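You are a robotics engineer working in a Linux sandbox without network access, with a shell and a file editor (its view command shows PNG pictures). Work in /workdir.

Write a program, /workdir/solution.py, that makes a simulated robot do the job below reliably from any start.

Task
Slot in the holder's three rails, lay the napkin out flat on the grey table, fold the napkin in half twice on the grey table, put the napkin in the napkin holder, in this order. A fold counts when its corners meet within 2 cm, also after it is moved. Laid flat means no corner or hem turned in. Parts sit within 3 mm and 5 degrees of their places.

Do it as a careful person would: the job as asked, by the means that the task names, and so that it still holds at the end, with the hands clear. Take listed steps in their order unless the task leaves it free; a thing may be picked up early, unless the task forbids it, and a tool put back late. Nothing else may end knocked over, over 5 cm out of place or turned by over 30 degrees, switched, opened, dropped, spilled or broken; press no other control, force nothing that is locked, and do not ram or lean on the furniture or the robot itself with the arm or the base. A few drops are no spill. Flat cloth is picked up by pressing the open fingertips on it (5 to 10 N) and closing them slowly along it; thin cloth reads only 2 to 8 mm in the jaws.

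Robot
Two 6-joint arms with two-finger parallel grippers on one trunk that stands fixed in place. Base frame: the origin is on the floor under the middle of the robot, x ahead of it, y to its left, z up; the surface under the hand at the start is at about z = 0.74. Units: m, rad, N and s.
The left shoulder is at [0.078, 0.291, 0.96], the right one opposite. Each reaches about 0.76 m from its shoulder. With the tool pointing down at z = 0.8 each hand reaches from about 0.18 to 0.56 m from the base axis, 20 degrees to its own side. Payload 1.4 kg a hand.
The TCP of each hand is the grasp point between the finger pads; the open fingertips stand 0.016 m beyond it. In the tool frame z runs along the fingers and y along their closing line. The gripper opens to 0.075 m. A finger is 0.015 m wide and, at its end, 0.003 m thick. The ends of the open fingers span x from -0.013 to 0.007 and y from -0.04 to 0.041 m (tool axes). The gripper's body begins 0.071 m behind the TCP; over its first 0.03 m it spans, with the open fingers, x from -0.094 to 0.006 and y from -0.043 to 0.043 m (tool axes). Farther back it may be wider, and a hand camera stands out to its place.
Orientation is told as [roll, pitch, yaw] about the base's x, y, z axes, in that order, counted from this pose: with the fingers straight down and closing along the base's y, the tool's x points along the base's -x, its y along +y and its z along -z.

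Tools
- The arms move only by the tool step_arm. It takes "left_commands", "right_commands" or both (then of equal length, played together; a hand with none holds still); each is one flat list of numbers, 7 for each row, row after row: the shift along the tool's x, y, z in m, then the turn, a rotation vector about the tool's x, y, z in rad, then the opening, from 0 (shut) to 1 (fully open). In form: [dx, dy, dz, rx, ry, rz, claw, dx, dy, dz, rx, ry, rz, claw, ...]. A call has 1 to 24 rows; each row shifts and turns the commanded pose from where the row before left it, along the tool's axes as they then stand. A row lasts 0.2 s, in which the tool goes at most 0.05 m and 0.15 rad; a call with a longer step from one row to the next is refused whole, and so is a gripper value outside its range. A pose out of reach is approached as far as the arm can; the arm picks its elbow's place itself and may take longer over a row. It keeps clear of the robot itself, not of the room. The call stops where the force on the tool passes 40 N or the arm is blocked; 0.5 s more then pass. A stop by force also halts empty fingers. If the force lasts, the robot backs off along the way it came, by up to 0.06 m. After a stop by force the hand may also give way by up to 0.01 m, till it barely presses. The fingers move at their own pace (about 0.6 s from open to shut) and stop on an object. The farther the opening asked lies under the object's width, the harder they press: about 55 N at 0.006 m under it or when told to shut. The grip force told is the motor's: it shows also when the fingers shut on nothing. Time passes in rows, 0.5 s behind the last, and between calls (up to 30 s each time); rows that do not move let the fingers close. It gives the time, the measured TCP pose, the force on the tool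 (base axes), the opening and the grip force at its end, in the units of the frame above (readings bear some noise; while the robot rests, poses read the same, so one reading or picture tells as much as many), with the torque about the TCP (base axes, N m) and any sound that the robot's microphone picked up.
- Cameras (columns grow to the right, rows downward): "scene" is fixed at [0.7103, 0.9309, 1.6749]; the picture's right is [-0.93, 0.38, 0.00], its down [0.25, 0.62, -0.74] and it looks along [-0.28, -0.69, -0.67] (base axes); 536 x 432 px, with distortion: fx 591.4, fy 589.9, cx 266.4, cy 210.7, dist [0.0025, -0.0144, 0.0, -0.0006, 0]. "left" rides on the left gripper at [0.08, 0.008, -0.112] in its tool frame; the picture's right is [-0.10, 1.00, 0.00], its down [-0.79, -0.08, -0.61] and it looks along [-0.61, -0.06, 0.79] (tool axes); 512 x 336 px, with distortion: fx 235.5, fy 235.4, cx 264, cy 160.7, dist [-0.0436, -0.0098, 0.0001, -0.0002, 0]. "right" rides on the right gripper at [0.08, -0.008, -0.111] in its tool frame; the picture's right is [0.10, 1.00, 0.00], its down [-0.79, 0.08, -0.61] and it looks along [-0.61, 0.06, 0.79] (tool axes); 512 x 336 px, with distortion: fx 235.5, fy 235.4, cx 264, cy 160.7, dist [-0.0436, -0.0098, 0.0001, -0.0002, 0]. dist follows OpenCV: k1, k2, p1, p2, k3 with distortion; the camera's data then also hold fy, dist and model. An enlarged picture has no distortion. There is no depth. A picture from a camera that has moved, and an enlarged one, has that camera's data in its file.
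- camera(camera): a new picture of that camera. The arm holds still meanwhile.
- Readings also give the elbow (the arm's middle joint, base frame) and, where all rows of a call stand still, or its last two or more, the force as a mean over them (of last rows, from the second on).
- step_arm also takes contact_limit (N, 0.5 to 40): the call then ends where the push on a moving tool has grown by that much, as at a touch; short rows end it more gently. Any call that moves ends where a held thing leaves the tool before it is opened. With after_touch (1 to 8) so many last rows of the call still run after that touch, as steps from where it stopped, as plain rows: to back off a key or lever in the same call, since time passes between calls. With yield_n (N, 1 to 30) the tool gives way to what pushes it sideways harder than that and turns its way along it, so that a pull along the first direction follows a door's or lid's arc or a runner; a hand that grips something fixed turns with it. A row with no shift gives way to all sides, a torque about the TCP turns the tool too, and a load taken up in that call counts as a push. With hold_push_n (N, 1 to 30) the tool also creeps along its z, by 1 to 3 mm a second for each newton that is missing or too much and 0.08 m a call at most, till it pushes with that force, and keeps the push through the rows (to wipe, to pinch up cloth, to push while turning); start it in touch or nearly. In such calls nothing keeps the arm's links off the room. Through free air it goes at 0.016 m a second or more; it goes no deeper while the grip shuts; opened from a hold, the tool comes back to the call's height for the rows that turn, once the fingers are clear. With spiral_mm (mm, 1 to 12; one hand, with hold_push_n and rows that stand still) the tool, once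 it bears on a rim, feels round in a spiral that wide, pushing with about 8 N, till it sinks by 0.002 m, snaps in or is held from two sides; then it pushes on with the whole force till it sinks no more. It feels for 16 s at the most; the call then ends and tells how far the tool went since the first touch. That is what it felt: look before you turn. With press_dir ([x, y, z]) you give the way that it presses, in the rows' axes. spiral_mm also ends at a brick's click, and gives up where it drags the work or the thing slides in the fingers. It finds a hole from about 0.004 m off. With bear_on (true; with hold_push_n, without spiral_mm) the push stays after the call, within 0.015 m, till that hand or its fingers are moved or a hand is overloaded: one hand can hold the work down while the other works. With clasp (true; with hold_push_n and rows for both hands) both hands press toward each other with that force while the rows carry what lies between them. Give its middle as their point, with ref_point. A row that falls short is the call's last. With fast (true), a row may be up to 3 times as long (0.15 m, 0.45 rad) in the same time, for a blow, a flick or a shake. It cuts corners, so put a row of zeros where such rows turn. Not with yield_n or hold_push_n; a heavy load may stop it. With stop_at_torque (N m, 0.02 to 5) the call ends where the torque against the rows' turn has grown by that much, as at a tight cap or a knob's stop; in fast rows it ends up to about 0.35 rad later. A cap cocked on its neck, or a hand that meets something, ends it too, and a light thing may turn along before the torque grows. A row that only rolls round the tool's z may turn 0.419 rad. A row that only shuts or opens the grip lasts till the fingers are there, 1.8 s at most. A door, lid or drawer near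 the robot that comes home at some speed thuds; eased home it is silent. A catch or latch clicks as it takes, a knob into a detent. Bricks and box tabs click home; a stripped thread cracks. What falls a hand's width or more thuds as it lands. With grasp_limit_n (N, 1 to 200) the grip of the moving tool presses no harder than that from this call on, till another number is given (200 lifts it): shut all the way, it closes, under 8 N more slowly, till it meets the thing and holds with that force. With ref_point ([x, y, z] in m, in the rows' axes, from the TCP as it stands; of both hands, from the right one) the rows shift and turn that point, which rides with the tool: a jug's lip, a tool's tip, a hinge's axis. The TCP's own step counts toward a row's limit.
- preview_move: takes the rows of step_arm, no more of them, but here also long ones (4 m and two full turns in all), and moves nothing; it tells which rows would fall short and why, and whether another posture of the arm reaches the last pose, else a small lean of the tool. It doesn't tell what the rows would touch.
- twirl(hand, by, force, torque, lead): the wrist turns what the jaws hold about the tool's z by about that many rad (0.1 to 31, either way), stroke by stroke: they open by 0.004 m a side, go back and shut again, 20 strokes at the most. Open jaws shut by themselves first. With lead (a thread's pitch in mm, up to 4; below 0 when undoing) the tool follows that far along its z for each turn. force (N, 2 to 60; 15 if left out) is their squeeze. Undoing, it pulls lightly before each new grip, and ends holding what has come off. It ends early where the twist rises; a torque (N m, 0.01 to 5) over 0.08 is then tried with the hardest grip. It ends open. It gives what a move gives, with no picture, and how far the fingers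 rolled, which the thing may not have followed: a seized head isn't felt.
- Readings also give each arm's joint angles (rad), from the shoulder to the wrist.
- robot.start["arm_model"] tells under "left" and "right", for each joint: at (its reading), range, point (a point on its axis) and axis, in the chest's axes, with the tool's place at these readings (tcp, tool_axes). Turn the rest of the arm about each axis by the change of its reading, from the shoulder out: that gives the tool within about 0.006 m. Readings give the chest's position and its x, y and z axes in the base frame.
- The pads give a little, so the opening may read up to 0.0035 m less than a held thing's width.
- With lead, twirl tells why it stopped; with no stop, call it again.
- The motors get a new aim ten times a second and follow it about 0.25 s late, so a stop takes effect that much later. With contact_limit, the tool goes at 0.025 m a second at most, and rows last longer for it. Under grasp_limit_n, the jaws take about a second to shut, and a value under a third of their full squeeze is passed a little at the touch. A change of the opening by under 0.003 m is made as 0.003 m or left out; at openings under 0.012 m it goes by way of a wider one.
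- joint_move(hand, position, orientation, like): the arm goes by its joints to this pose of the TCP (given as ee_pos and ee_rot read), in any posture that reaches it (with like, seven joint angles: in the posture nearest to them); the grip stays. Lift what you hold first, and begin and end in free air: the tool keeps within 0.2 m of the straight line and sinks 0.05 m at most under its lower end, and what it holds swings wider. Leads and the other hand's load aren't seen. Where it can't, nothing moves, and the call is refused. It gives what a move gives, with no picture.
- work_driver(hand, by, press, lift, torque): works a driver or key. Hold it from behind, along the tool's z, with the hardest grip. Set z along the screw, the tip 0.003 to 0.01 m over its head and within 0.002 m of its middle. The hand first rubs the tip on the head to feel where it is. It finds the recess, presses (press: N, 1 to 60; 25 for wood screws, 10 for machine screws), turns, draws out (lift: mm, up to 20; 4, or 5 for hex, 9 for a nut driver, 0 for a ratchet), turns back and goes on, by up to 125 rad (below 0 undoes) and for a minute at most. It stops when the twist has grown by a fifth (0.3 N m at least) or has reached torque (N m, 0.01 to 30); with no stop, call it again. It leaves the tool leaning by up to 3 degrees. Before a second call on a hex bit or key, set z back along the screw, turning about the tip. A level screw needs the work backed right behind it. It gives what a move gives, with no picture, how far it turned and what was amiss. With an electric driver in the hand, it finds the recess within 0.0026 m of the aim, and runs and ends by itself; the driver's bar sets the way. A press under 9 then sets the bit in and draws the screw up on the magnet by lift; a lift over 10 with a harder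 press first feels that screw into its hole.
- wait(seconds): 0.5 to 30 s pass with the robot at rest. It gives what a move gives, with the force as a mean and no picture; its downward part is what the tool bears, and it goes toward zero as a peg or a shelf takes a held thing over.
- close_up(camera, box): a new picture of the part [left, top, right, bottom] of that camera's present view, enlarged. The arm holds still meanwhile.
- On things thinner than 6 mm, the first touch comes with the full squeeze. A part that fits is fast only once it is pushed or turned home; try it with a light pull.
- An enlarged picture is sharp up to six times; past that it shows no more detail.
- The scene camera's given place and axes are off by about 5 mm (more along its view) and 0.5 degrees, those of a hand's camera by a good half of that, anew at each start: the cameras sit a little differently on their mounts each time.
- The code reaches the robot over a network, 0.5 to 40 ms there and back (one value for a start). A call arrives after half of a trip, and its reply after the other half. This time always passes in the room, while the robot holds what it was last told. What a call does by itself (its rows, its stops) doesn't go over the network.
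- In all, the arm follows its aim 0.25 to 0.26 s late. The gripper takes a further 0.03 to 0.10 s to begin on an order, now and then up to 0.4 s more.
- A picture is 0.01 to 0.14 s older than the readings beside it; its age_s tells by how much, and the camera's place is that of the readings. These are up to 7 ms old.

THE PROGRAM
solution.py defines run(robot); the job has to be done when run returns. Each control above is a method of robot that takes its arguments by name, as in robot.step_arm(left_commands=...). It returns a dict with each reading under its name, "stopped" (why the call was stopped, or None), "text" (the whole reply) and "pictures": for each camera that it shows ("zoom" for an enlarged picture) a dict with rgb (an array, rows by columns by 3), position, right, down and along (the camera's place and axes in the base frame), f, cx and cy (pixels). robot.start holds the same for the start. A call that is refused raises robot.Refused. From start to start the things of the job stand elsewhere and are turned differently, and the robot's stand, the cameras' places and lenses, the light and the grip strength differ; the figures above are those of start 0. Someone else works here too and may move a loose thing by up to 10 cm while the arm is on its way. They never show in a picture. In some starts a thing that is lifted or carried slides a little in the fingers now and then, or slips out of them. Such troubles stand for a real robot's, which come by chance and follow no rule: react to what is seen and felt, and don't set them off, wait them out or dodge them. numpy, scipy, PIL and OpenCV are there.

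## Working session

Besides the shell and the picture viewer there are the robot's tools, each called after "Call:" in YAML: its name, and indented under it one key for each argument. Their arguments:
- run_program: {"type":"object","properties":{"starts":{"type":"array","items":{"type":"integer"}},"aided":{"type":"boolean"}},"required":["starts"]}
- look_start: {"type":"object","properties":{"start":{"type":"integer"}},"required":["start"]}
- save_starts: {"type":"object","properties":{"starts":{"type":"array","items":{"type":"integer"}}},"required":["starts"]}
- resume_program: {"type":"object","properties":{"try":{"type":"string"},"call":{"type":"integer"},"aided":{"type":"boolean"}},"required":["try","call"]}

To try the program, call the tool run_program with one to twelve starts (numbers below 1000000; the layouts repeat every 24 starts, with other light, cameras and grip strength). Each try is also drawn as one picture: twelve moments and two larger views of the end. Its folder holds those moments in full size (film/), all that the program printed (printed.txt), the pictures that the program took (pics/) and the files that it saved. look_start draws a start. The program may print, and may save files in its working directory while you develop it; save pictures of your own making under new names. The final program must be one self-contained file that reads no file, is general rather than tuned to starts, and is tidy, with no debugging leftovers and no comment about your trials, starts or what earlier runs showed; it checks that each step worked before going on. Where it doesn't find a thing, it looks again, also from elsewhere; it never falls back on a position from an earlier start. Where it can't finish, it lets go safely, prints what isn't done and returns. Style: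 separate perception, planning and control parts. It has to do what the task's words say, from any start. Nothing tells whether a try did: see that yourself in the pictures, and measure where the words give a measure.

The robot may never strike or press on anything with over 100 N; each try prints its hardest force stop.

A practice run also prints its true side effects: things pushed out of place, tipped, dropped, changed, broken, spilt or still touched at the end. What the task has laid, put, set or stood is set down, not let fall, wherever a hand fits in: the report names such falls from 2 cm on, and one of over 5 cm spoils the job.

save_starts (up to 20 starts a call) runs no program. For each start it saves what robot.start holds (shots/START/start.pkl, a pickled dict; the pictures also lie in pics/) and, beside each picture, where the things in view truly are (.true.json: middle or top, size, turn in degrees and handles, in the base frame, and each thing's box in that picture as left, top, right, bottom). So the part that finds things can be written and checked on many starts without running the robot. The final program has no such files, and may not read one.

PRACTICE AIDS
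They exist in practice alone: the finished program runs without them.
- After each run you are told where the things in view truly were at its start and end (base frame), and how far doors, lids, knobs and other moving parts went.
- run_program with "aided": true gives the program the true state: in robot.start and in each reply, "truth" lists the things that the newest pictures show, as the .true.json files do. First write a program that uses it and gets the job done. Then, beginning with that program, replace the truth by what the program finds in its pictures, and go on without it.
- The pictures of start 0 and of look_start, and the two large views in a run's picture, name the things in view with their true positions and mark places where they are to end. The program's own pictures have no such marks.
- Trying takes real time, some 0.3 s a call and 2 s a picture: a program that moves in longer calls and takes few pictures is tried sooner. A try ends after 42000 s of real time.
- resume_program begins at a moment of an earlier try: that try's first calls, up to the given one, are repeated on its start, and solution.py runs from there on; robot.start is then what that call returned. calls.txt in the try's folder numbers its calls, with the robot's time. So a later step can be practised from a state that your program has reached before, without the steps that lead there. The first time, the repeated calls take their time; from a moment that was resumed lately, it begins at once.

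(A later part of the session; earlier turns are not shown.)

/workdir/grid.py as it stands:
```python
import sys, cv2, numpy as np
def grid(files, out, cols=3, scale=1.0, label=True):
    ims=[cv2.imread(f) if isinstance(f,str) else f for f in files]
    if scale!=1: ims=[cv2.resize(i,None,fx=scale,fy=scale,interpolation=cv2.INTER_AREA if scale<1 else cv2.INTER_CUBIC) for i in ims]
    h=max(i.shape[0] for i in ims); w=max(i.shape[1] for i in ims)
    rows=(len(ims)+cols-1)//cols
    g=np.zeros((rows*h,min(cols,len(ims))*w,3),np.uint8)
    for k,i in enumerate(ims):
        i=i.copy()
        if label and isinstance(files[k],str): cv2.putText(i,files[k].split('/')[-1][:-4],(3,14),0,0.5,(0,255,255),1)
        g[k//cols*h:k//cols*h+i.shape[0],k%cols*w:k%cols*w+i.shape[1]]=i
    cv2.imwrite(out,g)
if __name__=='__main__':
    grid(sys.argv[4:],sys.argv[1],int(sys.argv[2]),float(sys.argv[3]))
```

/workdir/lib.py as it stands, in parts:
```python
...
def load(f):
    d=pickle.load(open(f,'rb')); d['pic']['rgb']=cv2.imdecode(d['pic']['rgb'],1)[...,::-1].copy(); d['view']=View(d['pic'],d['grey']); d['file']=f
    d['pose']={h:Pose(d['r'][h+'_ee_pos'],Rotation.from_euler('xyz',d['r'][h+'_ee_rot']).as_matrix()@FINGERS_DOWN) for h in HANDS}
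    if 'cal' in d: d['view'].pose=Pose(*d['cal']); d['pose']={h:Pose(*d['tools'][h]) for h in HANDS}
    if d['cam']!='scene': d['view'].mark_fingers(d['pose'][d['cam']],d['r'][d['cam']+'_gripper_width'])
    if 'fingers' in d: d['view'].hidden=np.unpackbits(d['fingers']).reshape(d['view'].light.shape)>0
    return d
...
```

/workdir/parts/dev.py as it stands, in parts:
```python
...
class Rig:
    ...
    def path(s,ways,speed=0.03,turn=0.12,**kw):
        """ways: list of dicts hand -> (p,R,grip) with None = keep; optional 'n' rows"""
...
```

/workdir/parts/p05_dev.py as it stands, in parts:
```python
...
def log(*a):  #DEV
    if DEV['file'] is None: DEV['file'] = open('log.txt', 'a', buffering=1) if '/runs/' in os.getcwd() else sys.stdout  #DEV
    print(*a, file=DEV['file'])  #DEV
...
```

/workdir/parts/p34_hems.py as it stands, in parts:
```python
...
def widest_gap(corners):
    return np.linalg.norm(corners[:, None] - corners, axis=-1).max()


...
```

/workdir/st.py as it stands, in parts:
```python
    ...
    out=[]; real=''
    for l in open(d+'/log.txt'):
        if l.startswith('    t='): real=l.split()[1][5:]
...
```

```bash
cd /workdir && cat parts/p74_spread.py
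```

```text
class Spreader:
    """Lays the napkin out flat: takes two corners, lets it hang from them and draws it down on the table.

    The pinched hem lands turned in. It is slid over the table's edge, where it falls open, and drawn back."""

    HANG, FREE = 0.32, NAPKIN_SIDE - Grip.CREST - 0.031
    ACROSS = direction(np.pi / 2)
    TRIANGLE = ((0.365, 0.28, 0.8), (0.245, 0.21, 0.6), (0.165, 0.16, 0.3), (0.08, 0.08, -0.1), (0.0, 0.012, -0.5))
    ONE_LAYER, SKEW = 0.00235, 0.005

    def __init__(self, bench):
        self.bench, self.rig, self.hands = bench, bench.rig, ClothHands(bench)
        self.shun, self.slides, self.combs, self.turns, self.pulls = [], 0, 0, 0, 0

    def lay_flat(self, corners=(), anew=False):
        """Gives the napkin as a sheet, once it lies flat. Of a folded one, corners lists where it is open. Anew, it is taken up in any case."""
        bench, best, stale = self.bench, 0.0, 0
        self.shun, self.combs, self.turns, self.slides, self.pulls = [(corner, -5.0) for corner in corners], 2, 0, 0, 0
        for number in itertools.count():
            if bench.out_of_time():
                raise Halt("the time for it has run out")
            sheet = None if anew and number == 0 else bench.see_sheet(Pose(self.middle), SPREAD)
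            if sheet is not None and (self.square(sheet) or self.true_up(sheet)):
                continue
            if sheet is not None and sheet.is_neat(SPREAD):
                checkpoint(bench, f'flat_{DEV["calls"]}'); log('FLAT'); log('SKEW', round(sheet.skew * 1000))  #DEV
                return Sheet(sheet.frame, SPREAD)
            DEV['tag'] = f'survey{number}'  #DEV
            napkin, self.pulls = bench.find_napkin(self.middle), 0
            checkpoint(bench, f'round_{DEV["calls"]}')  #DEV
            share = napkin.area / NAPKIN_SIDE ** 2
            log(f'AREA {share:.2f}')  #DEV
            if self.take_out(napkin, number) or self.comb(napkin) or share > 0.85 and self.turn(sheet):
                continue
            if share < 0.6 or stale > (2 if best < 0.88 else 6):
                self.unfurl(napkin)
                best, stale = 0.0, 0
            elif self.take_hem(napkin):
                best, stale = (share, 0) if share > best + 0.04 else (best, stale + 1)
            if self.hands.holding():
                log('TOW')  #DEV
                self.tow(max(self.hands.holding(), key=lambda arm: arm.width))

    def take_out(self, napkin, number):
        """Tows a napkin that lies in the holder out onto the table. Tells whether it lay there."""
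        bench, arm, holder = self.bench, self.rig.left, self.bench.holder
        if np.abs(holder.inverse() @ napkin.centre)[:2].max() > BASE_HALF - 0.02:
            return False
        spot = np.clip(holder.inverse() @ napkin.spots(direction(-2.36 + 1.2 * np.sin(2 * number)))[0], -0.065, 0.065)
        raised = pinch_pose(arm, holder @ at_height(spot, POST_TOP), heading(outward(arm, holder.p)), 0.8, holder)[0]
        log('TAKEOUT', spot, raised is not None)  #DEV
        if raised is None:
            return False
        pose = raised.shifted((BASE_TOP - POST_TOP) * UP)
        bench.rest([self.rig.right])
        bench.travel({arm: hovering(pose)}, Grip.NARROW)
        if not self.hands.pinch({arm: pose}, Grip.NARROW + 0.01 * (number % 2)):
            self.rig.go(arm, arm.goal.shifted(0.14 * UP), speed=0.02, free=False)
            self.tow(arm)
        return True

    def comb(self, napkin):
        """Opens the hem of a napkin that was just laid, or draws in what then still hangs over the edge. Tells whether it did."""
        comb, strokes = Comb(self.bench.arms, napkin, self.bench.holder), None
        if comb.spread and self.combs == 0:
            strokes = comb.push_and_pull(self.middle)
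        elif comb.spread and self.combs == 1 and comb.nears.min() < comb.edge + 0.005:
            strokes = [comb.pull(self.middle)]
        self.combs += 1
        if not strokes or not all(strokes):
            return False
        self.hands.press_along(*strokes)
        return True

    def square(self, sheet):
        """Slides a spread sheet that lies askew, or is neat but out of place, to its place. Tells whether it did."""
        astray = abs(sheet.frame.yaw) > 0.27 or sheet.is_neat(SPREAD) and norm(sheet.frame.p - self.middle) > 0.05
        if not astray or not sheet.is_spread() or self.slides > 1:
            return False
        strokes = plan_turn(self.bench.arms, [sheet.frame, flat_pose(self.middle, -0.15 * sheet.frame.yaw)], self.bench.holder)
        log('SLIDE-SQUARE', bool(strokes))  #DEV
        if strokes:
            self.hands.press_along(*strokes)
            self.slides += 1
        return bool(strokes)

    def true_up(self, sheet):
        """Draws a spread sheet's weave straight, where it is so far awry that the corners would miss. Tells whether it did.

        The skew that it aims at makes up for the outer layer's longer way round the second fold."""
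        by = np.clip(self.SKEW - sheet.skew, -0.02, 0.02)
        if abs(by) < 0.006 or self.pulls > 1 or not sheet.is_spread(0.157) or np.nanmax(sheet.faults) > 0.018:
            return False
        strokes = plan_shear(self.bench.arms, sheet, by, self.bench.holder)
        log('SHEAR', round(sheet.skew * 1000), bool(strokes), sheet.is_neat(SPREAD))  #DEV
        if strokes:
            self.hands.press_along(strokes)
            self.pulls += 1
        return bool(strokes)

    def turn(self, sheet):
        """Gives a spread sheet a quarter turn that brings a flap toward the table's edge, to be opened there. Tells whether it did.

        A flap that has been over the edge is folded upward: then the far hem is to be taken, which turns the sheet over."""
        if sheet is None or not sheet.is_spread(0.13):
            return False
        flaps = sheet.frame.inverse() @ sheet.ragged(SPREAD)
        far = flaps[flaps[:, 0] > -0.1]
        if abs(self.turns) == 3 or len(far) == 0 and sheet.has_size(SPREAD):
            self.shun += [(sheet.at(-1, side), 4.0) for side in (-1, 1)]
            log('FLIP')  #DEV
            return False
        way = np.sign(self.turns) or (-1 if far[:, 1].sum() < 0 else 1)
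        frames = [sheet.frame, flat_pose(self.middle - 0.04 * self.ACROSS, way * np.pi / 4), flat_pose(self.middle, way * 1.65)]
        strokes = plan_turn(self.bench.arms, frames, self.bench.holder)
        log('TURN', way, bool(strokes))  #DEV
        if strokes:
            self.hands.press_along(*strokes)
            self.turns, self.combs, self.slides = self.turns + way, 0, 0
        return bool(strokes)

    @property
    def near(self):
        """How far ahead the near hem is to lie, for the left hand to reach the far one."""
        x, y, _ = self.bench.holder.p
        return max(np.interp(y, (0.15, 0.2), (0.22, 0.245)), x - TABLE_BEFORE + 0.008)

    @property
    def last(self):
        """How far ahead the hands end when they lay the napkin down."""
        return max(self.bench.holder.p[0] - TABLE_BEFORE + 0.035, NEAREST_X)

    @property
    def middle(self):
        return self.place(self.near + NAPKIN_SIDE / 2, 0.0)

    def place(self, x, height, width=NAPKIN_SIDE):
        """The middle of a hem that lies across the table, beside the holder."""
        return np.array([x, min(self.bench.holder.p[1] - BASE_HALF - 0.04, 0.04) - max(width, NAPKIN_SIDE) / 2, TABLE_Z + height])

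    def aim(self, grips):
        """Hovers over the grips and finds their tips again from close by. Tells whether the cloth is still there."""
        self.bench.travel({grip.arm: hovering(grip.pose) for grip in grips}, JAW_TRAVEL)
        DEV['tag'] = 'hover'  #DEV
        for grip in grips:
            sight = Sight(self.rig.look(grip.arm.name))
            region = np.linalg.norm(TABLE_CHART.points(TABLE_Z) - grip.point, axis=-1) < 0.06
            near = [corner for corner in sight.corners(region)
                    if norm(corner.point - grip.corner.point) < 0.04 and corner.inward @ grip.corner.inward > 0.6]
            corner = min(near, key=lambda c: c.flaw + 50 * norm(c.point - grip.corner.point), default=None)
            if corner is not None and corner.flaw < 3.5:
                log('  re-aim', grip.arm.name, ((corner.point - grip.corner.point) * 1000).round(), f'{grip.corner.flaw:.1f} -> {corner.flaw:.1f}')  #DEV
                corner.flaw = min(corner.flaw, grip.corner.flaw)
                grip.corner = corner
            if not grip.place(sight.cloth | ~sight.known & region, self.bench.holder):
                return False
        return True

    def take(self, grips):
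        """Pinches the cloth at the grips. Gives those that hold it."""
        empty = grips
        for tilt in (0.0, 0.02, -0.02):
            if not empty or not self.aim(empty):
                break
            arms = self.hands.pinch({grip.arm: tilted(grip.pose, tilt) for grip in empty}, grips[0].opening,
                                    [grip.arm for grip in empty if grip.corner.flaw < 1.8])
            empty = [grip for grip in empty if grip.arm in arms]
        if empty: log('TAKE failed')  #DEV
        self.shun += [(grip.corner.point, 1.5) for grip in empty]
        return [grip for grip in grips if grip not in empty]

    def tow(self, arm):
        """Lets the napkin hang from one hand and lays it down across the table."""
        first, last = self.place(0.42, self.HANG) + 0.1 * self.ACROSS, self.place(0.42, 0.015) - 0.2 * self.ACROSS
        if arm is self.rig.left:
            first[1], last[1] = max(last[1], -0.22), first[1] + 0.03
        yaw = np.clip(tool_yaw(arm.goal), *np.sort([-1.6 * arm.side, 0.6 * arm.side]))
        self.rig.go(self.rig.other(arm), opening=JAW_TRAVEL)
        self.bench.rest([self.rig.other(arm)])
        self.bench.travel({arm: carry_pose(first, yaw)})
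        self.rig.go(arm, carry_pose(last, yaw), speed=0.03)
        self.hands.let_go([arm], 0.04)

    def hang(self, yaws):
        """Lifts both hands and turns them to these yaws, till the cloth hangs across between them. Draws it taut, and gives that span."""
        rig, hands, top = self.rig, self.hands, self.place(self.last + 0.285, self.HANG)
        begin = {arm: tool_yaw(arm.goal) for arm in yaws}
        line, middle = rig.left.tip - rig.right.tip, at_height((rig.left.tip + rig.right.tip) / 2, TABLE_Z + 0.12)
        span = min(norm(line) - 0.005, 0.33)
        rig.move({arm: Way(arm.goal.shifted(0.08 * UP)) for arm in yaws},
                 *[hands.abreast({arm: begin[arm] + part * (yaws[arm] - begin[arm]) for arm in yaws}, middle + part * (top - middle),
                                 direction(heading(line) + part * wrap(np.pi / 2 - heading(line))), span + part * max(0.0, 0.18 - span))
                   for part in (0.25, 0.5, 0.75, 1.0)], speed=0.03)
        span = hands.stretch(yaws, top, self.ACROSS, max(span, 0.18), 0.4)
        zoom(rig, 'z-hang', top - 0.15 * UP, 0.2); log(f'HANG span {span:.3f} yaws {np.round(list(yaws.values()), 2)}')  #DEV
        return span

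    def draw_down(self, yaws, span, stations):
        """Takes both hands through stations: how far before their last one, how high, and the tilt. Tells whether they keep the napkin."""
        if len(self.hands.holding()) == 2:
            self.rig.move(*[self.hands.abreast(yaws, self.place(self.last + x, height, span + 0.025), self.ACROSS, span, tilt)
                            for x, height, tilt in stations], speed=0.025, free=False)
        return len(self.hands.holding()) == 2

    def lay(self, yaws):
        """Hangs the napkin up between the hands, draws it down on the table toward the robot, and lets go of it.

        A bunch, of which little trails on the table, might slip over the edge: that is set down well before it."""
        self.shun, self.combs, self.turns, self.slides = [], 0, 0, 0
        span = self.hang(yaws)
        descent = np.linspace((self.FREE - 0.03, self.FREE - 0.015, 0.56), (0.0, 0.012, -0.5), 5)
        if not self.draw_down(yaws, span, [(0.365, self.FREE + 0.04, 0.8), (0.365, self.FREE + 0.02, 0.8), *descent[:3]]):
            return
        DEV['tag'] = 'trail'  #DEV
        napkin = Napkin([Sight(self.rig.look(hand)) for hand in HANDS], self.bench.keep_out)
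        trailing = napkin.found and napkin.area * (napkin.points[:, 0] > self.last + 0.2).mean()
        log(f'LYING {trailing:.3f}')  #DEV
        if self.draw_down(yaws, span, descent[3:] if trailing > 0.0045 else [(0.11, 0.015, 0.0)]):
            self.hands.let_go(list(yaws))

    def take_hem(self, napkin):
        """Takes the napkin up by the likeliest hem and lays it down again. False if it has only slid that hem nearer."""
        bench, holder = self.bench, self.bench.holder
        hems = likely_hems(napkin, self.shun)
        cost, grips = choose_grips(napkin, hems, bench.arms, holder)
        log('  hems', [(round(c, 1), a.point[:2].round(2).tolist(), b.point[:2].round(2).tolist()) for c, a, b in hems[:3]], round(cost, 1))  #DEV
        if hems and cost > hems[0][0] + 1.2 and self.slides < 2:
            motion = bring_within_reach(napkin, *hems[0][1:], holder)
            if self.hands.slide(napkin.spots(unit(motion @ napkin.centre - napkin.centre)), motion):
                self.shun, self.slides = [(motion @ place, cost) for place, cost in self.shun], self.slides + 1
                return False
        if grips: log('GRIPS', [(g.corner.point[:2].round(3).tolist(), round(g.corner.flaw, 1), round(float(g.cost), 2)) for g in grips], f"toward{'f' * bool(np.cross(grips[1].point - grips[0].point, napkin.centre - grips[0].point)[2] < 0)}{'*' * hold_hem(grips)}:{corner_ids(grips)}")  #DEV
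        held, self.slides = self.take(grips), 0
        if len(held) == 2:
            self.lay({grip.arm: grip.yaw for grip in held})
        elif held:
            self.hands.unpinch([held[0].arm], Grip.WIDE)
        return True

    def glance(self, arm, target, yaw):
        """The napkin as this hand's camera sees it from over the target."""
        self.bench.travel({arm: view_pose(arm, target, yaw, 0.33, 0.4) or rest_pose(arm)}, JAW_TRAVEL)
        DEV['tag'] = 'glance-' + arm.name  #DEV
        return Napkin([Sight(self.rig.look(arm.name))], self.bench.keep_out)

    def take_edge(self, napkin):
        """Pinches a single layer, if it can, with the right hand where that reaches the napkin. Gives the grip that holds, or None."""
        grips = choose_edge(napkin, self.rig.right, self.bench.holder, self.shun) or choose_edge(napkin, self.rig.left, self.bench.holder, self.shun)
        if grips is None:
            raise Halt("the napkin lies out of reach")
        self.bench.rest([self.rig.other(grips[0].arm)])
        for grip in grips:
            log('GRIPS', [(g.corner.point[:2].round(3).tolist(), round(g.corner.flaw, 1), round(float(g.cost), 2)) for g in [grip]], f"U:{corner_ids([grip])}")  #DEV
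            if self.take([grip]):
                if grip.arm.width < self.ONE_LAYER or grip is grips[-1]:
                    return grip
                self.hands.unpinch([grip.arm], Grip.NARROW)
        return None

    def take_far_end(self, yaw):
        """The right hand lets the napkin hang and draws it down in a line. Tells whether the left one then takes the end that hung lowest."""
        holder, (left, right) = self.bench.holder, self.bench.arms
        foot = np.array([self.last + 0.12, min(holder.p[1] - 0.16, 0.06), TABLE_Z])
        self.rig.go(right, right.goal.shifted(0.1 * UP))
        self.bench.travel({right: dangling(right, foot + 0.42 * UP, yaw)})
        zoom(self.rig, 'z-dangle', foot + 0.2 * UP, 0.25)  #DEV
        self.rig.go(right, carry_pose(foot + [0.0, -0.35, 0.09], yaw), speed=0.025, free=False)
        if not self.hands.holding():
            return False
        napkin = self.glance(left, foot - 0.12 * self.ACROSS, -1.2)
        grips = choose_end(napkin, left, right, holder) if napkin.found else []
        log('CATCH', corner_ids(grips) or 'none')  #DEV
        return bool(self.take(grips))

    def unfurl(self, napkin):
        """Gets hold of a hem however the napkin lies, and lays it down by that.

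        Whatever it hangs from, its lowest point is a corner. Held up by both, its lowest point is a corner next to that one.
        That lands on top, and so comes up untwisted, if the corner by the first grip points away from the robot."""
        bench, holder, (left, right) = self.bench, self.bench.holder, self.bench.arms
        grip = self.take_edge(napkin)
        if grip is None or grip.arm is left:
            return
        self.shun, yaws = [], {left: -np.pi / 2, right: grip.yaw_ahead}
        if not self.take_far_end(yaws[right]) or not self.draw_down(yaws, self.hang(yaws) - 0.015, self.TRIANGLE):
            return
        self.hands.let_go([right])
        self.rig.go(left, leaning_off(left, holder), speed=0.02)
        napkin = self.glance(right, self.place(self.last + 0.17, 0.0), 1.2)
        grips = choose_apex(napkin, right, left, holder) if napkin.found else []
        log('APEX', f"{np.linalg.norm(corners_true() - left.tip, axis=1).argmin() if corners_true() is not None else ''}{corner_ids(grips)}")  #DEV
        if self.take(grips) and left in self.hands.holding():
            self.lay(yaws | {right: grips[0].yaw})
```

```bash
cd /workdir && ls runs/123_*/ | head -20; for r in 121 122 123; do grep -H "MEND\|^GAP \|FOLD2" runs/${r}_*/log.txt | sed 's/runs\///; s/\/log.txt//' | cut -c1-60 | awk -F: '{if($1!=p){printf "\n%s: ",$1; p=$1}; split($2,a," "); if(a[1]=="MEND") printf "m%s ",a[2]; else if(a[1]=="GAP") printf "%s%s/%s ",substr(a[2],1,1),a[3],a[5]; else printf "F2%s | ",substr(a[2],1,1)}'; done; echo; cat st.py | head -60
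```

```text
runs/123_start241/:
calls.txt
ck_flat_560.pkl
ck_flat_973.pkl
ck_half_1008.pkl
ck_half_592.pkl
ck_quarter_1066.pkl
ck_quarter_671.pkl
ck_rails.pkl
ck_round_155.pkl
ck_round_220.pkl
ck_round_249.pkl
ck_round_277.pkl
ck_round_313.pkl
ck_round_344.pkl
ck_round_369.pkl
ck_round_385.pkl
ck_round_418.pkl
ck_round_449.pkl
ck_round_482.pkl

121_start199: m30 m30 F2F | 
121_start201: m24 m19 m19 F2T | t19/19 m11 F2T | t8/12 t9/12 
121_start203: m64 F2F | m24 m19 m19 F2T | t19/18 
121_start205: m12 F2T | 
121_start207: m38 m56 F2F | 
121_start209: m11 F2T | t13/17 t18/17 m42 m25 m52 F2F | 
121_start211: m5 F2T | t12/16 t16/16 
121_start221: m12 F2T | t13/13 t14/13 
122_start217: m24 
122_start220: F2F | m5 F2T | 
122_start222: m14 F2T | t19/19 t19/19 m45 m29 m10 F2T | t22/41 
122_start224: m6 F2T | t7/12 t10/12 h6/10 h16/10 
122_start228: m11 F2T | 
122_start230: m5 F2T | t5/11 t6/11 h5/6 h7/6 
122_start232: m9 F2T | t7/17 t10/17 m26 m73 F2F | 
122_start234: m5 F2T | t5/11 t10/11 h6/11 h20/11 
122_start236: m10 F2T | t15/22 t22/22 m17 F2T | t10/14 t18/14 h6/9 h13/9 
122_start238: m9 F2T | t13/117 t15/117 m11 F2T | 
123_start241: m28 m29 F2F | m11 F2T | t12/20 t12/20 t12/21 t13/21 h5/6 h11/6 
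123_start243: m5 F2T | t5/22 t6/22 h18/18 h17/18 h17/18 
123_start245: m16 F2T | t8/30 t13/30 h21/25 h16/25 h23/25 
123_start247: m5 F2T | m35 m31 m31 F2F | 
123_start249: m13 F2T | t13/13 t14/13 h12/14 h22/14 
123_start251: m5 F2T | e99/0 m5 F2T | t5/31 t9/31 h5/12 h12/12 
123_start253: m15 F2T | 
123_start255: m5 F2T | e99/0 F2F | 
123_start257: m45 m46 F2F | m9 F2T | t9/24 t8/24 t8/24 t8/24 h6/14 h31/14 h6/14 h24/14 
123_start259: m5 F2T | e99/0 
123_start263: m5 F2T | t7/13 t7/13 h26/32 h26/32 m5 F2T | t5/21 t7/21 h5/34 h6/34 
import sys,glob,re
for d in sorted(glob.glob('runs/'+sys.argv[1])):
    out=[]; real=''
    for l in open(d+'/log.txt'):
        if l.startswith('    t='): real=l.split()[1][5:]
        elif l.startswith('NAPKIN check'): out.append(' >'+re.search(r'open (\S+)',l)[1][1:]+' |')
        elif l.startswith('NAPKIN z-let'): out.append(' let'+re.search(r'open (\S+)',l)[1][1:])
        elif l.startswith('GRIPS'): out.append(' '+l.split()[-1].replace('away','A').replace('toward','T'))
        elif l.startswith(('TOW','SHORT','TAKE','FIX','SLIDE','COMB','FLAT')): out.append(' '+l.split()[0]+('@'+real)*l.startswith('FLAT'))
        elif l.startswith(('CATCH','APEX')): out.append(' '+l[0].lower()+''.join(l.split()[1:2]))
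        elif l.startswith(('SHEAR','SKEW','STEP')): out.append(' '+l[:2].lower()+l.split()[1][:4])
        elif l.startswith('MEND '): out.append(' m'+l.split()[1])
        elif l.startswith('GAP '): out.append(' '+l.split()[1][0]+l.split()[2]+'/'+l.split()[-1])
        elif l.startswith('FOLD {'): out.append(' pinch'+'L'*('left' in l)+'R'*('right' in l))
        elif l.startswith(('FOLD1','FOLD2','PUT','DONE','HALT','FOLD no','ERROR','watchdog')): out.append(' '+re.sub(r'\.? +',' ',l.strip())[:50])
        elif 'TEXT' in l and 'left the tool' not in l:
            w=' !'+('body' if 'body' in l else 'other' if 'other arm' in l else 'blocked' if 'blocked' in l else 'force' if 'force' in l else 'sound' if 'sound' in l or 'thud' in l else 'joint')
            if out[-1:]!=[w]: out.append(w)
    print(d.split('start')[-1]+':',''.join(out),f'[{real}]')
```

```bash
cd /workdir && sed -n 175,307p parts/p44_grips.py
```

```text
def plan_turn(arms, frames, holder):
    """Strokes of both hands that take the spread napkin from each of these frames to the next. None if the arms can't."""
    strokes = []
    for begin, end in zip(frames, frames[1:]):
        motion = end @ begin.inverse()
        for across in np.pi / 2 - motion.yaw / 2 + np.array([0.0, 0.3, -0.3, 0.6, 0.9]):
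            both = {arm: stroke(arm, begin.p + 0.115 * arm.side * direction(across), motion,
                                -motion.yaw / 2 - arm.side * np.array([0.3, 0.6, 0.0, 0.9]), holder) for arm in arms}
            if all(both.values()) and min(clearance(dict(zip(both, poses))) for poses in zip(*both.values())) > 0.03:
                strokes.append(both)
                break
        else:
            return None
    return strokes


def plan_shear(arms, sheet, by, holder):
    """A stroke of both hands that draws out one diagonal of the spread napkin, to add so much to its skew. None if the arms can't."""
    strokes = {}
    for arm in arms:
        spot = sheet.at(-0.66 * arm.side * np.sign(by), 0.66 * arm.side)
        motion = Pose((0.009 + 0.7 * abs(by)) * unit(spot - sheet.frame.p))
        strokes[arm] = stroke(arm, spot, motion, -arm.side * np.array([0.7, 0.4, 1.0, 0.0]), holder)
    return strokes if all(strokes.values()) else None


class Comb:
    """Strokes of both hands that push a spread napkin's near hem over the table's edge, and pull it back by the far one.

    ends has, for each hand, the near and the far end of the cloth in its lane."""

    INSET = 0.045

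    def __init__(self, arms, napkin, holder):
        self.holder, self.edge = holder, holder.p[0] - TABLE_BEFORE
        x, y, _ = napkin.points.T
        self.ends = {}
        for arm in arms:
            lane = napkin.centre[1] + np.clip(np.ptp(y[np.abs(x - napkin.centre[0]) < 0.004]) / 2 - 0.065, 0.075, 0.095) * arm.side
            tracks = [x[np.abs(y - lane - finger) < 0.004] for finger in (-0.03, 0.03)]
            if min(map(len, tracks)) > 0:
                ends = max(map(min, tracks)), min(map(max, tracks))
                self.ends[arm] = np.array([[end, lane, TABLE_Z] for end in ends])
        self.nears, self.fars = np.array([ends[:, 0] for ends in self.ends.values()]).reshape(-1, 2).T
        self.spread = len(self.ends) == 2 and (self.fars - self.nears).min() > 0.19

    def both(self, spots, motion):
        strokes = {arm: stroke(arm, spot, motion, -arm.side * np.array([0.0, 0.3, 0.6]), self.holder) for arm, spot in spots.items()}
        return strokes if all(strokes.values()) else None

    def push_and_pull(self, middle):
        """Both strokes, or None if the arms can't make them. The first comes back till most of the cloth lies on the table."""
        tuck = NAPKIN_SIDE - (self.fars - self.nears).min()
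        way = min(self.nears.max() + np.clip(tuck + 0.035, 0.085, 0.125), self.fars.min() - 0.125) - self.edge
        pushed = min(way, self.fars.min() - self.edge - 0.185)
        spots = {arm: np.array([max(self.edge + 0.018, 0.2) + way, *ends[0, 1:]]) for arm, ends in self.ends.items()}
        out, back = (self.both(spots, Pose([-length, 0.0, 0.0])) for length in (way, pushed))
        pull = self.pull(middle, pushed, (way - pushed) / 3)
        log('COMB', (self.nears * 1000).round(), (self.fars * 1000).round(), f'edge {self.edge:.3f} way {way:.3f} {pushed:.3f}', bool(out), bool(pull))  #DEV
        return [{arm: out[arm] + back[arm][-1:] for arm in out}, pull] if out and back and pull else None

    def pull(self, middle, pushed=0.0, deeper=0.0):
        """The stroke that squares the far hem, and draws the napkin as near to this middle as the arms can. Or None."""
        inset = self.INSET + deeper
        spots = {arm: ends[1] - [pushed + inset, 0.0, 0.0] for arm, ends in self.ends.items()}
        left, right = spots.values()
        line = flat_pose((left + right) / 2, np.clip(heading(left - right) - np.pi / 2, -0.2, 0.2))
        for short in (-0.02, 0.0, 0.02, 0.04):
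            strokes = self.both(spots, Pose(middle + [NAPKIN_SIDE / 2 - inset - short, 0.0, 0.0]) @ line.inverse())
            if strokes:
                log('PULL', short, round(line.yaw, 2))  #DEV
                return strokes
        return None


def choose_edge(napkin, arm, holder, shun):
    """Grips on a hem a hand's width from the likeliest corner that the arm reaches, and then on that corner. None if there is none."""
    for corner in sorted(grip_choices(napkin), key=lambda corner: tip_cost(corner, shun)):
        grips = [Grip(arm, corner, outward(arm, corner.point), Grip.NARROW)]
        for (hem, inward), way in itertools.product(itertools.permutations(corner.hems), (0.1, 0.07)):
            beside = napkin.points[np.abs((napkin.points - corner.point) @ hem - way) < 0.003]
            edge = min(beside, key=inward.dot, default=corner.point)
            if norm(edge - corner.point - way * hem) < 0.02:
                grips.append(Grip(arm, Corner(edge, inward, (hem, -hem), 4.5), -hem, Grip.NARROW))
        reached = [grip for grip in grips if grip.plan(napkin.mask, holder)]
        if grips[0] in reached:
            edges = sorted(reached[1:], key=lambda grip: grip.cost + 0.4 * abs(grip.yaw_ahead) - 15 * norm(grip.corner.point - corner.point))
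            return edges[:1] + grips[:1]
    return None


def choose_end(napkin, arm, other, holder):
    """A grip on this arm's end of a napkin that the other one holds, in a list that is empty if there is none."""
    tip = napkin.points[(napkin.points @ direction(1.75 * arm.side)).argmax()]
    toward = unit(at_height(other.tip - tip, 0.0))
    return clear_of(EndGrip(arm, Corner(tip, toward, (toward, toward), 4.5), toward, Grip.NARROW), other, napkin, holder)


def clear_of(grip, other, napkin, holder):
    """The grip in a list, which is empty if it can't be made clear of the other arm."""
    for lean in (0.0, 0.3, 0.6):
        if grip.plan(napkin.mask, holder, lean) and clearance({grip.arm: grip.pose, other: other.goal}) > 0.03:
            return [grip]
    return []


def leaning_off(arm, holder):
    """The pose in which a hand that holds a corner at the table leaves most room for the other one."""
    poses = [carry_pose(at_height(arm.tip, TABLE_Z + 0.025), -arm.side * yaw, lean) for lean in (0.8, 0.6, 0.4, 0.0) for yaw in (1.2, 1.4, 1.6)]
    return next((pose for pose in poses if can_pinch(arm, pose, holder)), arm.goal)


def choose_apex(napkin, arm, other, holder):
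    """A grip on the far end of the hem that runs from the other arm's corner, in a list that is empty if there is none."""
    held = at_height(other.tip, TABLE_Z)

    def cost(corner):
        beyond = (napkin.points - held) @ unit(np.cross(UP, corner.point - held)) * other.side
        return tip_cost(corner, []) + 60 * beyond[napkin.points[:, 0] > held[0] + 0.08].max() + 10 * abs(norm(corner.point - held) - 0.3)

    for corner in sorted((tip for tip in grip_choices(napkin) if tip.point[0] > held[0] + 0.1 and 0.16 < norm(tip.point - held) < 0.37), key=cost):
        grips = clear_of(Grip(arm, corner, unit(at_height(held - corner.point, 0.0)), Grip.NARROW), other, napkin, holder)
        if grips:
            return grips
    return []


def dangling(arm, tip, yaw):
    """A pose with the fingertips at this high point that leans no more than the arm needs."""
    poses = [tip_pose(tip, tool_axes(yaw, lean * outward(arm, tip))) for lean in np.arange(0.0, 1.9, 0.1)]
    return next((more for pose, more in zip(poses, poses[1:]) if can_hold(arm, pose)), poses[-1])
```

```bash
cd /workdir && sed -n 132,175p parts/p44_grips.py; cat parts/p42_poses.py; cat t91.py; cat lib.py
```

```text
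        grips = [Grip(arm, corner, unit(arm.side * line + 0.35 * outer * (corner.flaw < 2.6)), Grip.WIDE) for arm, corner in zip(arms, (one, two))]
        for lean in (0.0, 0.3, 0.6):
            if not all(grip.plan(napkin.mask, holder, lean) for grip in grips):
                break
            if clearance({grip.arm: grip.pose for grip in grips}) > 0.035:
                best = min(best, (cost + sum(2 * max(0.0, grip.cost - 0.4) for grip in grips), grips), key=lambda pair: pair[0])
                break
    return best


def bring_within_reach(napkin, one, two, holder):
    """The motion of the napkin on the table that sets these two tips abreast before the hands, beside the holder."""
    turn = Pose().turned(np.clip(wrap(np.pi / 2 - heading(one.point - two.point)), -0.8, 0.8) * UP, napkin.centre)
    tips, points = turn @ np.array([one.point, two.point]), turn @ napkin.points
    ahead = max(np.clip(tips[:, 0].mean(), 0.32, 0.47) - tips[:, 0].mean(), holder.p[0] - TABLE_BEFORE - 0.03 - points[:, 0].min())
    aside = min(-0.06 - tips[:, 1].mean(), holder.p[1] - BASE_HALF - 0.03 - points[:, 1].max())
    return turn.shifted([ahead, aside, 0.0])


def stroke(arm, spot, motion, yaws, holder, then=None):
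    """The arm's poses that take a spot on the table along with a motion, and then on by a shift. None if it can't.

    It begins at the first of these yaws that will do."""
    frames = [Pose(spot).toward(motion @ Pose(spot), part) for part in (0.0, 0.33, 0.67, 1.0)]
    frames += [frames[-1].shifted(part * then) for part in (0.33, 0.67, 1.0) if then is not None]
    for yaw in yaws:
        poses = [pinch_pose(arm, frame.p, yaw + frame.yaw, 0.0, holder, np.interp(frame.p[0], (0.29, 0.39), (-0.4, 0.0)))[0]
                 for frame in frames]
        if None not in poses:
            return poses
    return None


def plan_slide(arms, spots, motion, holder, then=None):
    """One arm's stroke that takes one of these spots along with a motion, and then on by a shift. None if no arm can."""
    for spot in spots:
        middle = (2 * spot + motion @ spot) / 3
        for arm in sorted(arms, key=lambda arm: norm(spot + motion @ spot - 2 * arm.chain.base)):
            yaws = heading(outward(arm, middle)) - motion.yaw / 2 + np.array([0.0, 0.5, -0.5, 1.0, -1.0, 1.5, -1.5])
            poses = stroke(arm, spot, motion, yaws, holder, then)
            if poses:
                return {arm: poses}
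    return None



def tip_pose(tip, axes):
    """The tool's pose that has its fingertips at this point."""
    return Pose(np.asarray(tip, float) - axes @ FINGERTIP, axes)


def outward(arm, point):
    return direction(heading(np.asarray(point) - arm.chain.base))


def carry_pose(tip, yaw, lean=0.0):
    """The fingers leaning by so much about their closing line, away from the camera's side."""
    return tip_pose(tip, tool_axes(yaw, lean * direction(yaw)))


def arms_apart(joints):
    """The gap between two arms at these joint angles."""
    return balls_apart(*(arm.chain.body(q) for arm, q in joints.items()))


def clearance(poses):
    return arms_apart({arm: arm.chain.solve(pose)[0] for arm, pose in poses.items()})


def route_clearance(joints, stages):
    """The least gap between the arms, or one and the stand, on swings through stages of joint angles."""
    gaps = []
    for stage in stages:
        for part in np.linspace(0.1, 1, 10):
            now = {arm: q + part * (stage.get(arm, q) - q) for arm, q in joints.items()}
            gaps += [arms_apart(now)] + [arm.chain.off_stand(now[arm]) + 0.013 for arm in stage]
        joints = {**joints, **stage}
    return min(gaps)


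def plan_route(joints, goals, idle):
    """Stages of poses that take the arms from these joint angles to their goals, clear of the robot. Idle arms may make way."""
    singly = [{arm: pose} for arm, pose in goals.items()]
    aside = {arm: rest_pose(arm) for arm in joints if arm in goals or arm in idle}
    halfway = {arm: arm.chain.forward((joints[arm] + arm.chain.solve(pose)[0]) / 2) for arm, pose in goals.items()}
    routes = [[goals], singly, singly[::-1]]
    routes += [[{arm: pose.shifted([out, 0.0, 0.0]) for arm, pose in halfway.items()}, goals] for out in (0.05, 0.1)]
    routes += [[{arm: pose}, goals] for arm, pose in aside.items()] + [[aside, goals]]
    best = (-np.inf, None)
    for route in routes:
        gap = route_clearance(joints, [{arm: arm.chain.solve(pose)[0] for arm, pose in stage.items()} for stage in route])
        best = (gap, route) if gap > best[0] + 0.003 else best
        if gap > 0.025:
            break
    if best[0] < .025 or best[1] is not routes[0]: log(f'  ROUTE gap {best[0]:.3f}', [i for i, r in enumerate(routes) if r is best[1]], [[a.name for a in s] for s in best[1]])  #DEV
    return best[1]


def off_holder(arm, q, holder):
    """How far the hand, but for its fingertips, keeps from the holder."""
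    balls = np.delete(arm.chain.body(q)[9:], 8, axis=0)
    return min(off_box(balls, holder, (BASE_HALF, BASE_HALF, POST_TOP)), balls_apart(balls, np.c_[holder @ PEARLS, [0.011] * 4]))


def can_hold(arm, pose):
    """Whether the arm reaches this pose clear of the stand."""
    q, reached = arm.chain.solve(pose)
    return reached and arm.chain.off_stand(q) > 0.018


def arching(begin, end, part, up):
    """The pose that has gone part of the way from one pose to another, and up of the way in height."""
    pose = begin.toward(end, part)
    return Pose(at_height(pose.p, begin.toward(end, up).p[2]), pose.R)


def can_pinch(arm, pose, holder):
    """Whether the arm reaches this low pose with something to spare, clear of the stand and the holder."""
    wrist = pose @ [-0.044, 0.0, -0.185] - arm.chain.base
    if norm(wrist[:2]) > 0.55 or abs(wrap(tool_yaw(pose) - heading(wrist))) > 2.0:
        return False
    q, reached = arm.chain.solve(pose.shifted(0.008 * outward(arm, pose.p)))
    return reached and arm.chain.off_stand(q) > 0.022 and off_holder(arm, q, holder) > 0.003


def pinch_pose(arm, point, yaw, swerve, holder, lean=0.0):
    """A reachable pose with both fingertips level at this point, turned from yaw by swerve at most, and its cost.

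    It leans by lean or more, if it can."""
    turns = np.arange(-int(swerve / 0.13), int(swerve / 0.13) + 1) * 0.13
    for cost, turn, lean in sorted((abs(turn) + 0.8 * abs(part - lean), turn, part) for turn in turns
                                   for part in np.arange(-6, 7) * 0.1):
        pose = carry_pose(point, yaw + turn, lean)
        if can_pinch(arm, pose, holder):
            return pose, cost
    return None, np.inf


def view_pose(arm, target, yaw, height, slant=0.31):
    """A reachable pose from which the arm's camera, about so high, sees the target clear of the fingers."""
    sight = unit([-0.3, 0.0, 0.95])
    for back in np.arange(0.0, 0.4, 0.03):
        for lift in (height, height - 0.03, height - 0.06):
            eye = target + lift * (UP - slant * direction(yaw)) - back * outward(arm, target)
            eye[0] = max(eye[0], NEAREST_X)
            axes = tool_axes(yaw)
            turn = np.cross(axes @ sight, unit(target - eye))
            axes = rot(unit(turn) * np.arcsin(norm(turn))) @ axes
            pose = Pose(eye - axes @ arm.mount.p, axes)
            q, reached = arm.chain.solve(pose)
            if reached and pose.p[0] > NEAREST_X and pose.p[2] > TABLE_Z + 0.1 and arm.chain.off_stand(q) > 0.02:
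                return pose
    return None


def rest_pose(arm, swing=0.0):
    """A pose out of the way, with the arm swung so much farther to its side."""
    return carry_pose([0.29 + 0.1 * swing ** 2, 0.42 * arm.side, 0.94 - 0.025 * swing], 0.0).turned(swing * arm.side * UP, arm.chain.base)


def out_of_sight(arm, eye, points):
    """The rest pose in which the arm hides the fewest of these points from the eye."""
    rays = (points - eye) / np.linalg.norm(points - eye, axis=1, keepdims=True)

    def hidden(pose):
        balls = arm.chain.body(arm.chain.solve(pose)[0])
        return (np.linalg.norm(np.cross(rays[:, None], balls[:, :3] - eye), axis=-1) < balls[:, 3] + 0.025).any(axis=1).sum()

    return min((rest_pose(arm, swing) for swing in (0.0, 0.3, 0.6, 0.9, 1.2)), key=hidden)


def tool_yaw(pose):
    """The yaw that tool_axes takes for this pose, lean aside."""
    lean = np.cross(-UP, pose.R[:, 2])
    upright = rot(-unit(lean) * np.arccos(np.clip(-pose.R[2, 2], -1, 1))) @ pose.R
    return heading(-upright[:, 0])
import glob,pickle,json,sys,time,os
src=''.join(open(f).read() for f in sorted(glob.glob('/workdir/parts/p[0-9]*.py')))
exec(compile(src,'all_parts','exec'))
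from grid import grid
np.set_printoptions(precision=4, suppress=True, linewidth=170)
def big(v,s=1): return cv2.resize(v.rgb[...,::-1].copy(),None,fx=s,fy=s,interpolation=cv2.INTER_CUBIC)
def dots(im,P,col,s=1,r=1):
    for p in np.reshape(P,(-1,2)): cv2.circle(im,tuple((((p+.5)*s-.5)*16).astype(int)),int(r*16),col,-1,cv2.LINE_AA,4)
def text(im,t,y=14): cv2.putText(im,t,(3,y),0,0.5,(0,0,0),3); cv2.putText(im,t,(3,y),0,0.5,(0,255,255),1)
def load(f):
    d=pickle.load(open(f,'rb')); d['pic']['rgb']=cv2.imdecode(d['pic']['rgb'],1)[...,::-1].copy(); d['view']=View(d['pic'],d['grey']); d['file']=f
    d['pose']={h:Pose(d['r'][h+'_ee_pos'],Rotation.from_euler('xyz',d['r'][h+'_ee_rot']).as_matrix()@FINGERS_DOWN) for h in HANDS}
    if 'cal' in d: d['view'].pose=Pose(*d['cal']); d['pose']={h:Pose(*d['tools'][h]) for h in HANDS}
    if d['cam']!='scene': d['view'].mark_fingers(d['pose'][d['cam']],d['r'][d['cam']+'_gripper_width'])
    if 'fingers' in d: d['view'].hidden=np.unpackbits(d['fingers']).reshape(d['view'].light.shape)>0
    return d
def recs(run): return [load(f) for f in sorted(glob.glob(f'/workdir/runs/{run}/rec/*.pkl'))]
def shot(k):
    return pickle.load(open(f'/workdir/shots/{k}/start.pkl','rb')), json.load(open(f'/workdir/shots/{k}/pics/000_scene.true.json'))['things']cat: t91.py: No such file or directory
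```

```bash
cd /workdir && cat > t92.py <<'E'
from lib import *
rows=[]
for d in sorted(glob.glob('runs/12[0-5]_*')+glob.glob('runs/11[7-9]_*')):
    if not os.path.exists(d+'/log.txt'): continue
    for l in open(d+'/log.txt'):
        if l.startswith('  pic ') and len(l.split())>3 and l.split()[3].startswith('s-') and 'low' not in l:
            n=int(l.split()[1]); f=f'{d}/rec/{n:03d}.pkl'
            if not os.path.exists(f): continue
            try: r=load(f)
            except Exception as e: continue
            t=[t for t in (r['truth'] or []) if t['name']=='napkin']
            if not t: continue
            c=np.array(t[0]['own_corners']); rows.append((d[5:],n,l.split()[3],r['cam'],round(widest_gap(c)*1000),round(widest_gap(c[:,:2])*1000)))
for r in rows: print(*r)
E
timeout 200 python t92.py | awk '{printf "%s %s %s %s 3d=%s xy=%s; ", $1,$2,$3,substr($4,1,1),$5,$6} NR%4==0{print ""}' | sed 's/_start/_/g' | head -60
```

```text
117_185 123 s-table-top l 3d=19 xy=19; 118_188 100 s-mend l 3d=21 xy=21; 118_188 110 s-mend l 3d=21 xy=20; 118_188 120 s-mend l 3d=20 xy=20; 
118_188 130 s-mend l 3d=21 xy=21; 118_188 133 s-table-top l 3d=21 xy=21; 118_189 57 s-mend l 3d=26 xy=25; 118_189 67 s-mend l 3d=36 xy=36; 
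118_189 77 s-mend l 3d=18 xy=17; 118_189 87 s-mend l 3d=20 xy=20; 118_189 90 s-table-top l 3d=20 xy=20; 118_189 156 s-mend l 3d=27 xy=27; 
118_189 166 s-mend l 3d=38 xy=38; 118_189 176 s-mend l 3d=67 xy=67; 118_190 77 s-mend l 3d=19 xy=19; 118_190 87 s-mend l 3d=21 xy=21; 
118_190 97 s-mend l 3d=33 xy=33; 118_190 107 s-mend l 3d=44 xy=44; 118_190 110 s-table-top l 3d=44 xy=44; 118_191 135 s-mend l 3d=38 xy=38; 
118_191 145 s-mend l 3d=126 xy=125; 118_192 147 s-mend l 3d=31 xy=28; 118_192 157 s-mend l 3d=18 xy=17; 118_192 167 s-mend l 3d=21 xy=21; 
118_192 177 s-mend l 3d=21 xy=21; 118_193 118 s-mend l 3d=168 xy=168; 118_194 55 s-mend l 3d=17 xy=15; 118_194 65 s-mend l 3d=20 xy=19; 
118_194 68 s-table-top l 3d=19 xy=18; 118_194 137 s-mend l 3d=19 xy=19; 118_194 147 s-mend l 3d=13 xy=13; 118_194 150 s-table-top l 3d=13 xy=13; 
120_195 63 s-mend l 3d=8 xy=8; 120_195 70 s-table-top r 3d=7 xy=7; 120_218 57 s-mend l 3d=12 xy=12; 120_218 64 s-table-top r 3d=11 xy=11; 
121_199 74 s-mend l 3d=30 xy=30; 121_199 84 s-mend l 3d=31 xy=31; 121_201 81 s-mend l 3d=25 xy=24; 121_201 91 s-mend l 3d=19 xy=19; 
121_201 101 s-mend l 3d=19 xy=19; 121_201 109 s-table-top r 3d=19 xy=19; 121_201 159 s-mend l 3d=14 xy=14; 121_201 167 s-table-top r 3d=12 xy=12; 
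121_203 96 s-mend l 3d=192 xy=190; 121_203 148 s-mend l 3d=23 xy=22; 121_203 158 s-mend l 3d=128 xy=128; 121_203 168 s-mend l 3d=117 xy=117; 
121_203 175 s-table-top r 3d=18 xy=18; 121_205 67 s-mend l 3d=16 xy=13; 121_207 91 s-mend l 3d=78 xy=78; 121_207 101 s-mend l 3d=62 xy=62; 
121_209 64 s-mend l 3d=18 xy=14; 121_209 71 s-table-top r 3d=17 xy=16; 121_209 139 s-mend l 3d=41 xy=38; 121_209 149 s-mend l 3d=35 xy=33; 
121_209 159 s-mend l 3d=55 xy=55; 121_211 147 s-mend l 3d=27 xy=24; 121_211 154 s-table-top r 3d=16 xy=16; 121_221 66 s-mend l 3d=16 xy=13; 
121_221 73 s-table-top r 3d=13 xy=13; 122_217 182 s-mend l 3d=24 xy=24; 122_220 183 s-mend l 3d=12 xy=12; 122_220 184 s-mend l 3d=12 xy=12; 
122_222 88 s-mend l 3d=14 xy=14; 122_222 89 s-mend l 3d=14 xy=14; 122_222 97 s-table-top r 3d=19 xy=18; 122_222 174 s-mend l 3d=42 xy=42; 
122_222 184 s-mend l 3d=44 xy=43; 122_222 194 s-mend l 3d=46 xy=45; 122_222 195 s-mend l 3d=46 xy=45; 122_222 202 s-table-top r 3d=41 xy=41; 
122_224 132 s-mend l 3d=11 xy=11; 122_224 133 s-mend l 3d=11 xy=11; 122_224 140 s-table-top r 3d=12 xy=11; 122_224 151 s-holder-top l 3d=10 xy=7; 
122_228 186 s-mend l 3d=16 xy=13; 122_228 187 s-mend l 3d=16 xy=13; 122_230 103 s-mend l 3d=9 xy=9; 122_230 104 s-mend l 3d=9 xy=9; 
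122_230 111 s-table-top r 3d=11 xy=11; 122_230 122 s-holder-top l 3d=6 xy=6; 122_232 100 s-mend l 3d=18 xy=18; 122_232 101 s-mend l 3d=18 xy=18; 
122_232 108 s-table-top r 3d=17 xy=17; 122_232 206 s-mend l 3d=103 xy=102; 122_232 216 s-mend l 3d=99 xy=98; 122_234 134 s-mend l 3d=10 xy=10; 
122_234 135 s-mend l 3d=10 xy=10; 122_234 141 s-table-top r 3d=11 xy=10; 122_234 152 s-holder-top l 3d=11 xy=8; 122_236 104 s-mend l 3d=17 xy=17; 
122_236 105 s-mend l 3d=17 xy=17; 122_236 111 s-table-top r 3d=22 xy=21; 122_236 221 s-mend l 3d=20 xy=11; 122_236 222 s-mend l 3d=21 xy=12; 
122_236 228 s-table-top r 3d=14 xy=10; 122_236 239 s-holder-top l 3d=9 xy=8; 122_238 128 s-mend l 3d=116 xy=115; 122_238 129 s-mend l 3d=117 xy=117; 
122_238 136 s-table-top r 3d=117 xy=117; 122_238 225 s-mend l 3d=38 xy=38; 122_238 226 s-mend l 3d=38 xy=38; 123_241 161 s-mend l 3d=28 xy=28; 
123_241 171 s-mend l 3d=35 xy=35; 123_241 256 s-mend l 3d=18 xy=17; 123_241 257 s-mend l 3d=17 xy=17; 123_241 263 s-table-top r 3d=20 xy=20; 
123_241 273 s-table-top r 3d=21 xy=21; 123_241 284 s-holder-top l 3d=6 xy=5; 123_243 120 s-mend l 3d=21 xy=21; 123_243 121 s-mend l 3d=21 xy=21; 
123_243 127 s-table-top r 3d=22 xy=22; 123_243 138 s-holder-top l 3d=18 xy=18; 123_243 141 s-holder-top l 3d=18 xy=18; 123_245 119 s-mend l 3d=35 xy=35; 
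123_245 120 s-mend l 3d=35 xy=34; 123_245 127 s-table-top r 3d=30 xy=29; 123_245 138 s-holder-top l 3d=25 xy=24; 123_245 141 s-holder-top l 3d=25 xy=24; 
123_247 150 s-mend l 3d=109 xy=109; 123_247 151 s-mend l 3d=108 xy=108; 123_247 242 s-mend l 3d=35 xy=35; 123_247 252 s-mend l 3d=34 xy=33; 
123_247 262 s-mend l 3d=31 xy=31; 123_249 116 s-mend l 3d=13 xy=12; 123_249 117 s-mend l 3d=12 xy=12; 123_249 123 s-table-top r 3d=13 xy=13; 
123_249 134 s-holder-top l 3d=14 xy=13; 123_251 94 s-mend l 3d=20 xy=20; 123_251 95 s-mend l 3d=20 xy=20; 123_251 222 s-mend l 3d=31 xy=30; 
123_251 223 s-mend l 3d=31 xy=30; 123_251 229 s-table-top r 3d=31 xy=30; 123_251 240 s-holder-top l 3d=12 xy=10; 123_253 119 s-mend l 3d=96 xy=96; 
123_253 120 s-mend l 3d=97 xy=97; 123_255 146 s-mend l 3d=12 xy=11; 123_255 147 s-mend l 3d=12 xy=11; 123_257 165 s-mend l 3d=45 xy=44; 
123_257 175 s-mend l 3d=49 xy=48; 123_257 261 s-mend l 3d=24 xy=19; 123_257 262 s-mend l 3d=24 xy=18; 123_257 268 s-table-top r 3d=24 xy=19; 
123_257 278 s-table-top r 3d=24 xy=18; 123_257 289 s-holder-top l 3d=14 xy=8; 123_257 294 s-holder-top l 3d=14 xy=8; 123_259 104 s-mend l 3d=14 xy=10; 
123_259 105 s-mend l 3d=14 xy=10; 123_263 93 s-mend l 3d=14 xy=14; 123_263 94 s-mend l 3d=14 xy=14; 123_263 100 s-table-top r 3d=13 xy=13; 
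123_263 111 s-holder-top l 3d=32 xy=32; 123_263 114 s-holder-top l 3d=32 xy=32; 123_263 169 s-mend l 3d=21 xy=21; 123_263 170 s-mend l 3d=21 xy=21; 
123_263 176 s-table-top r 3d=21 xy=21; 123_263 187 s-holder-top l 3d=34 xy=34; 
```

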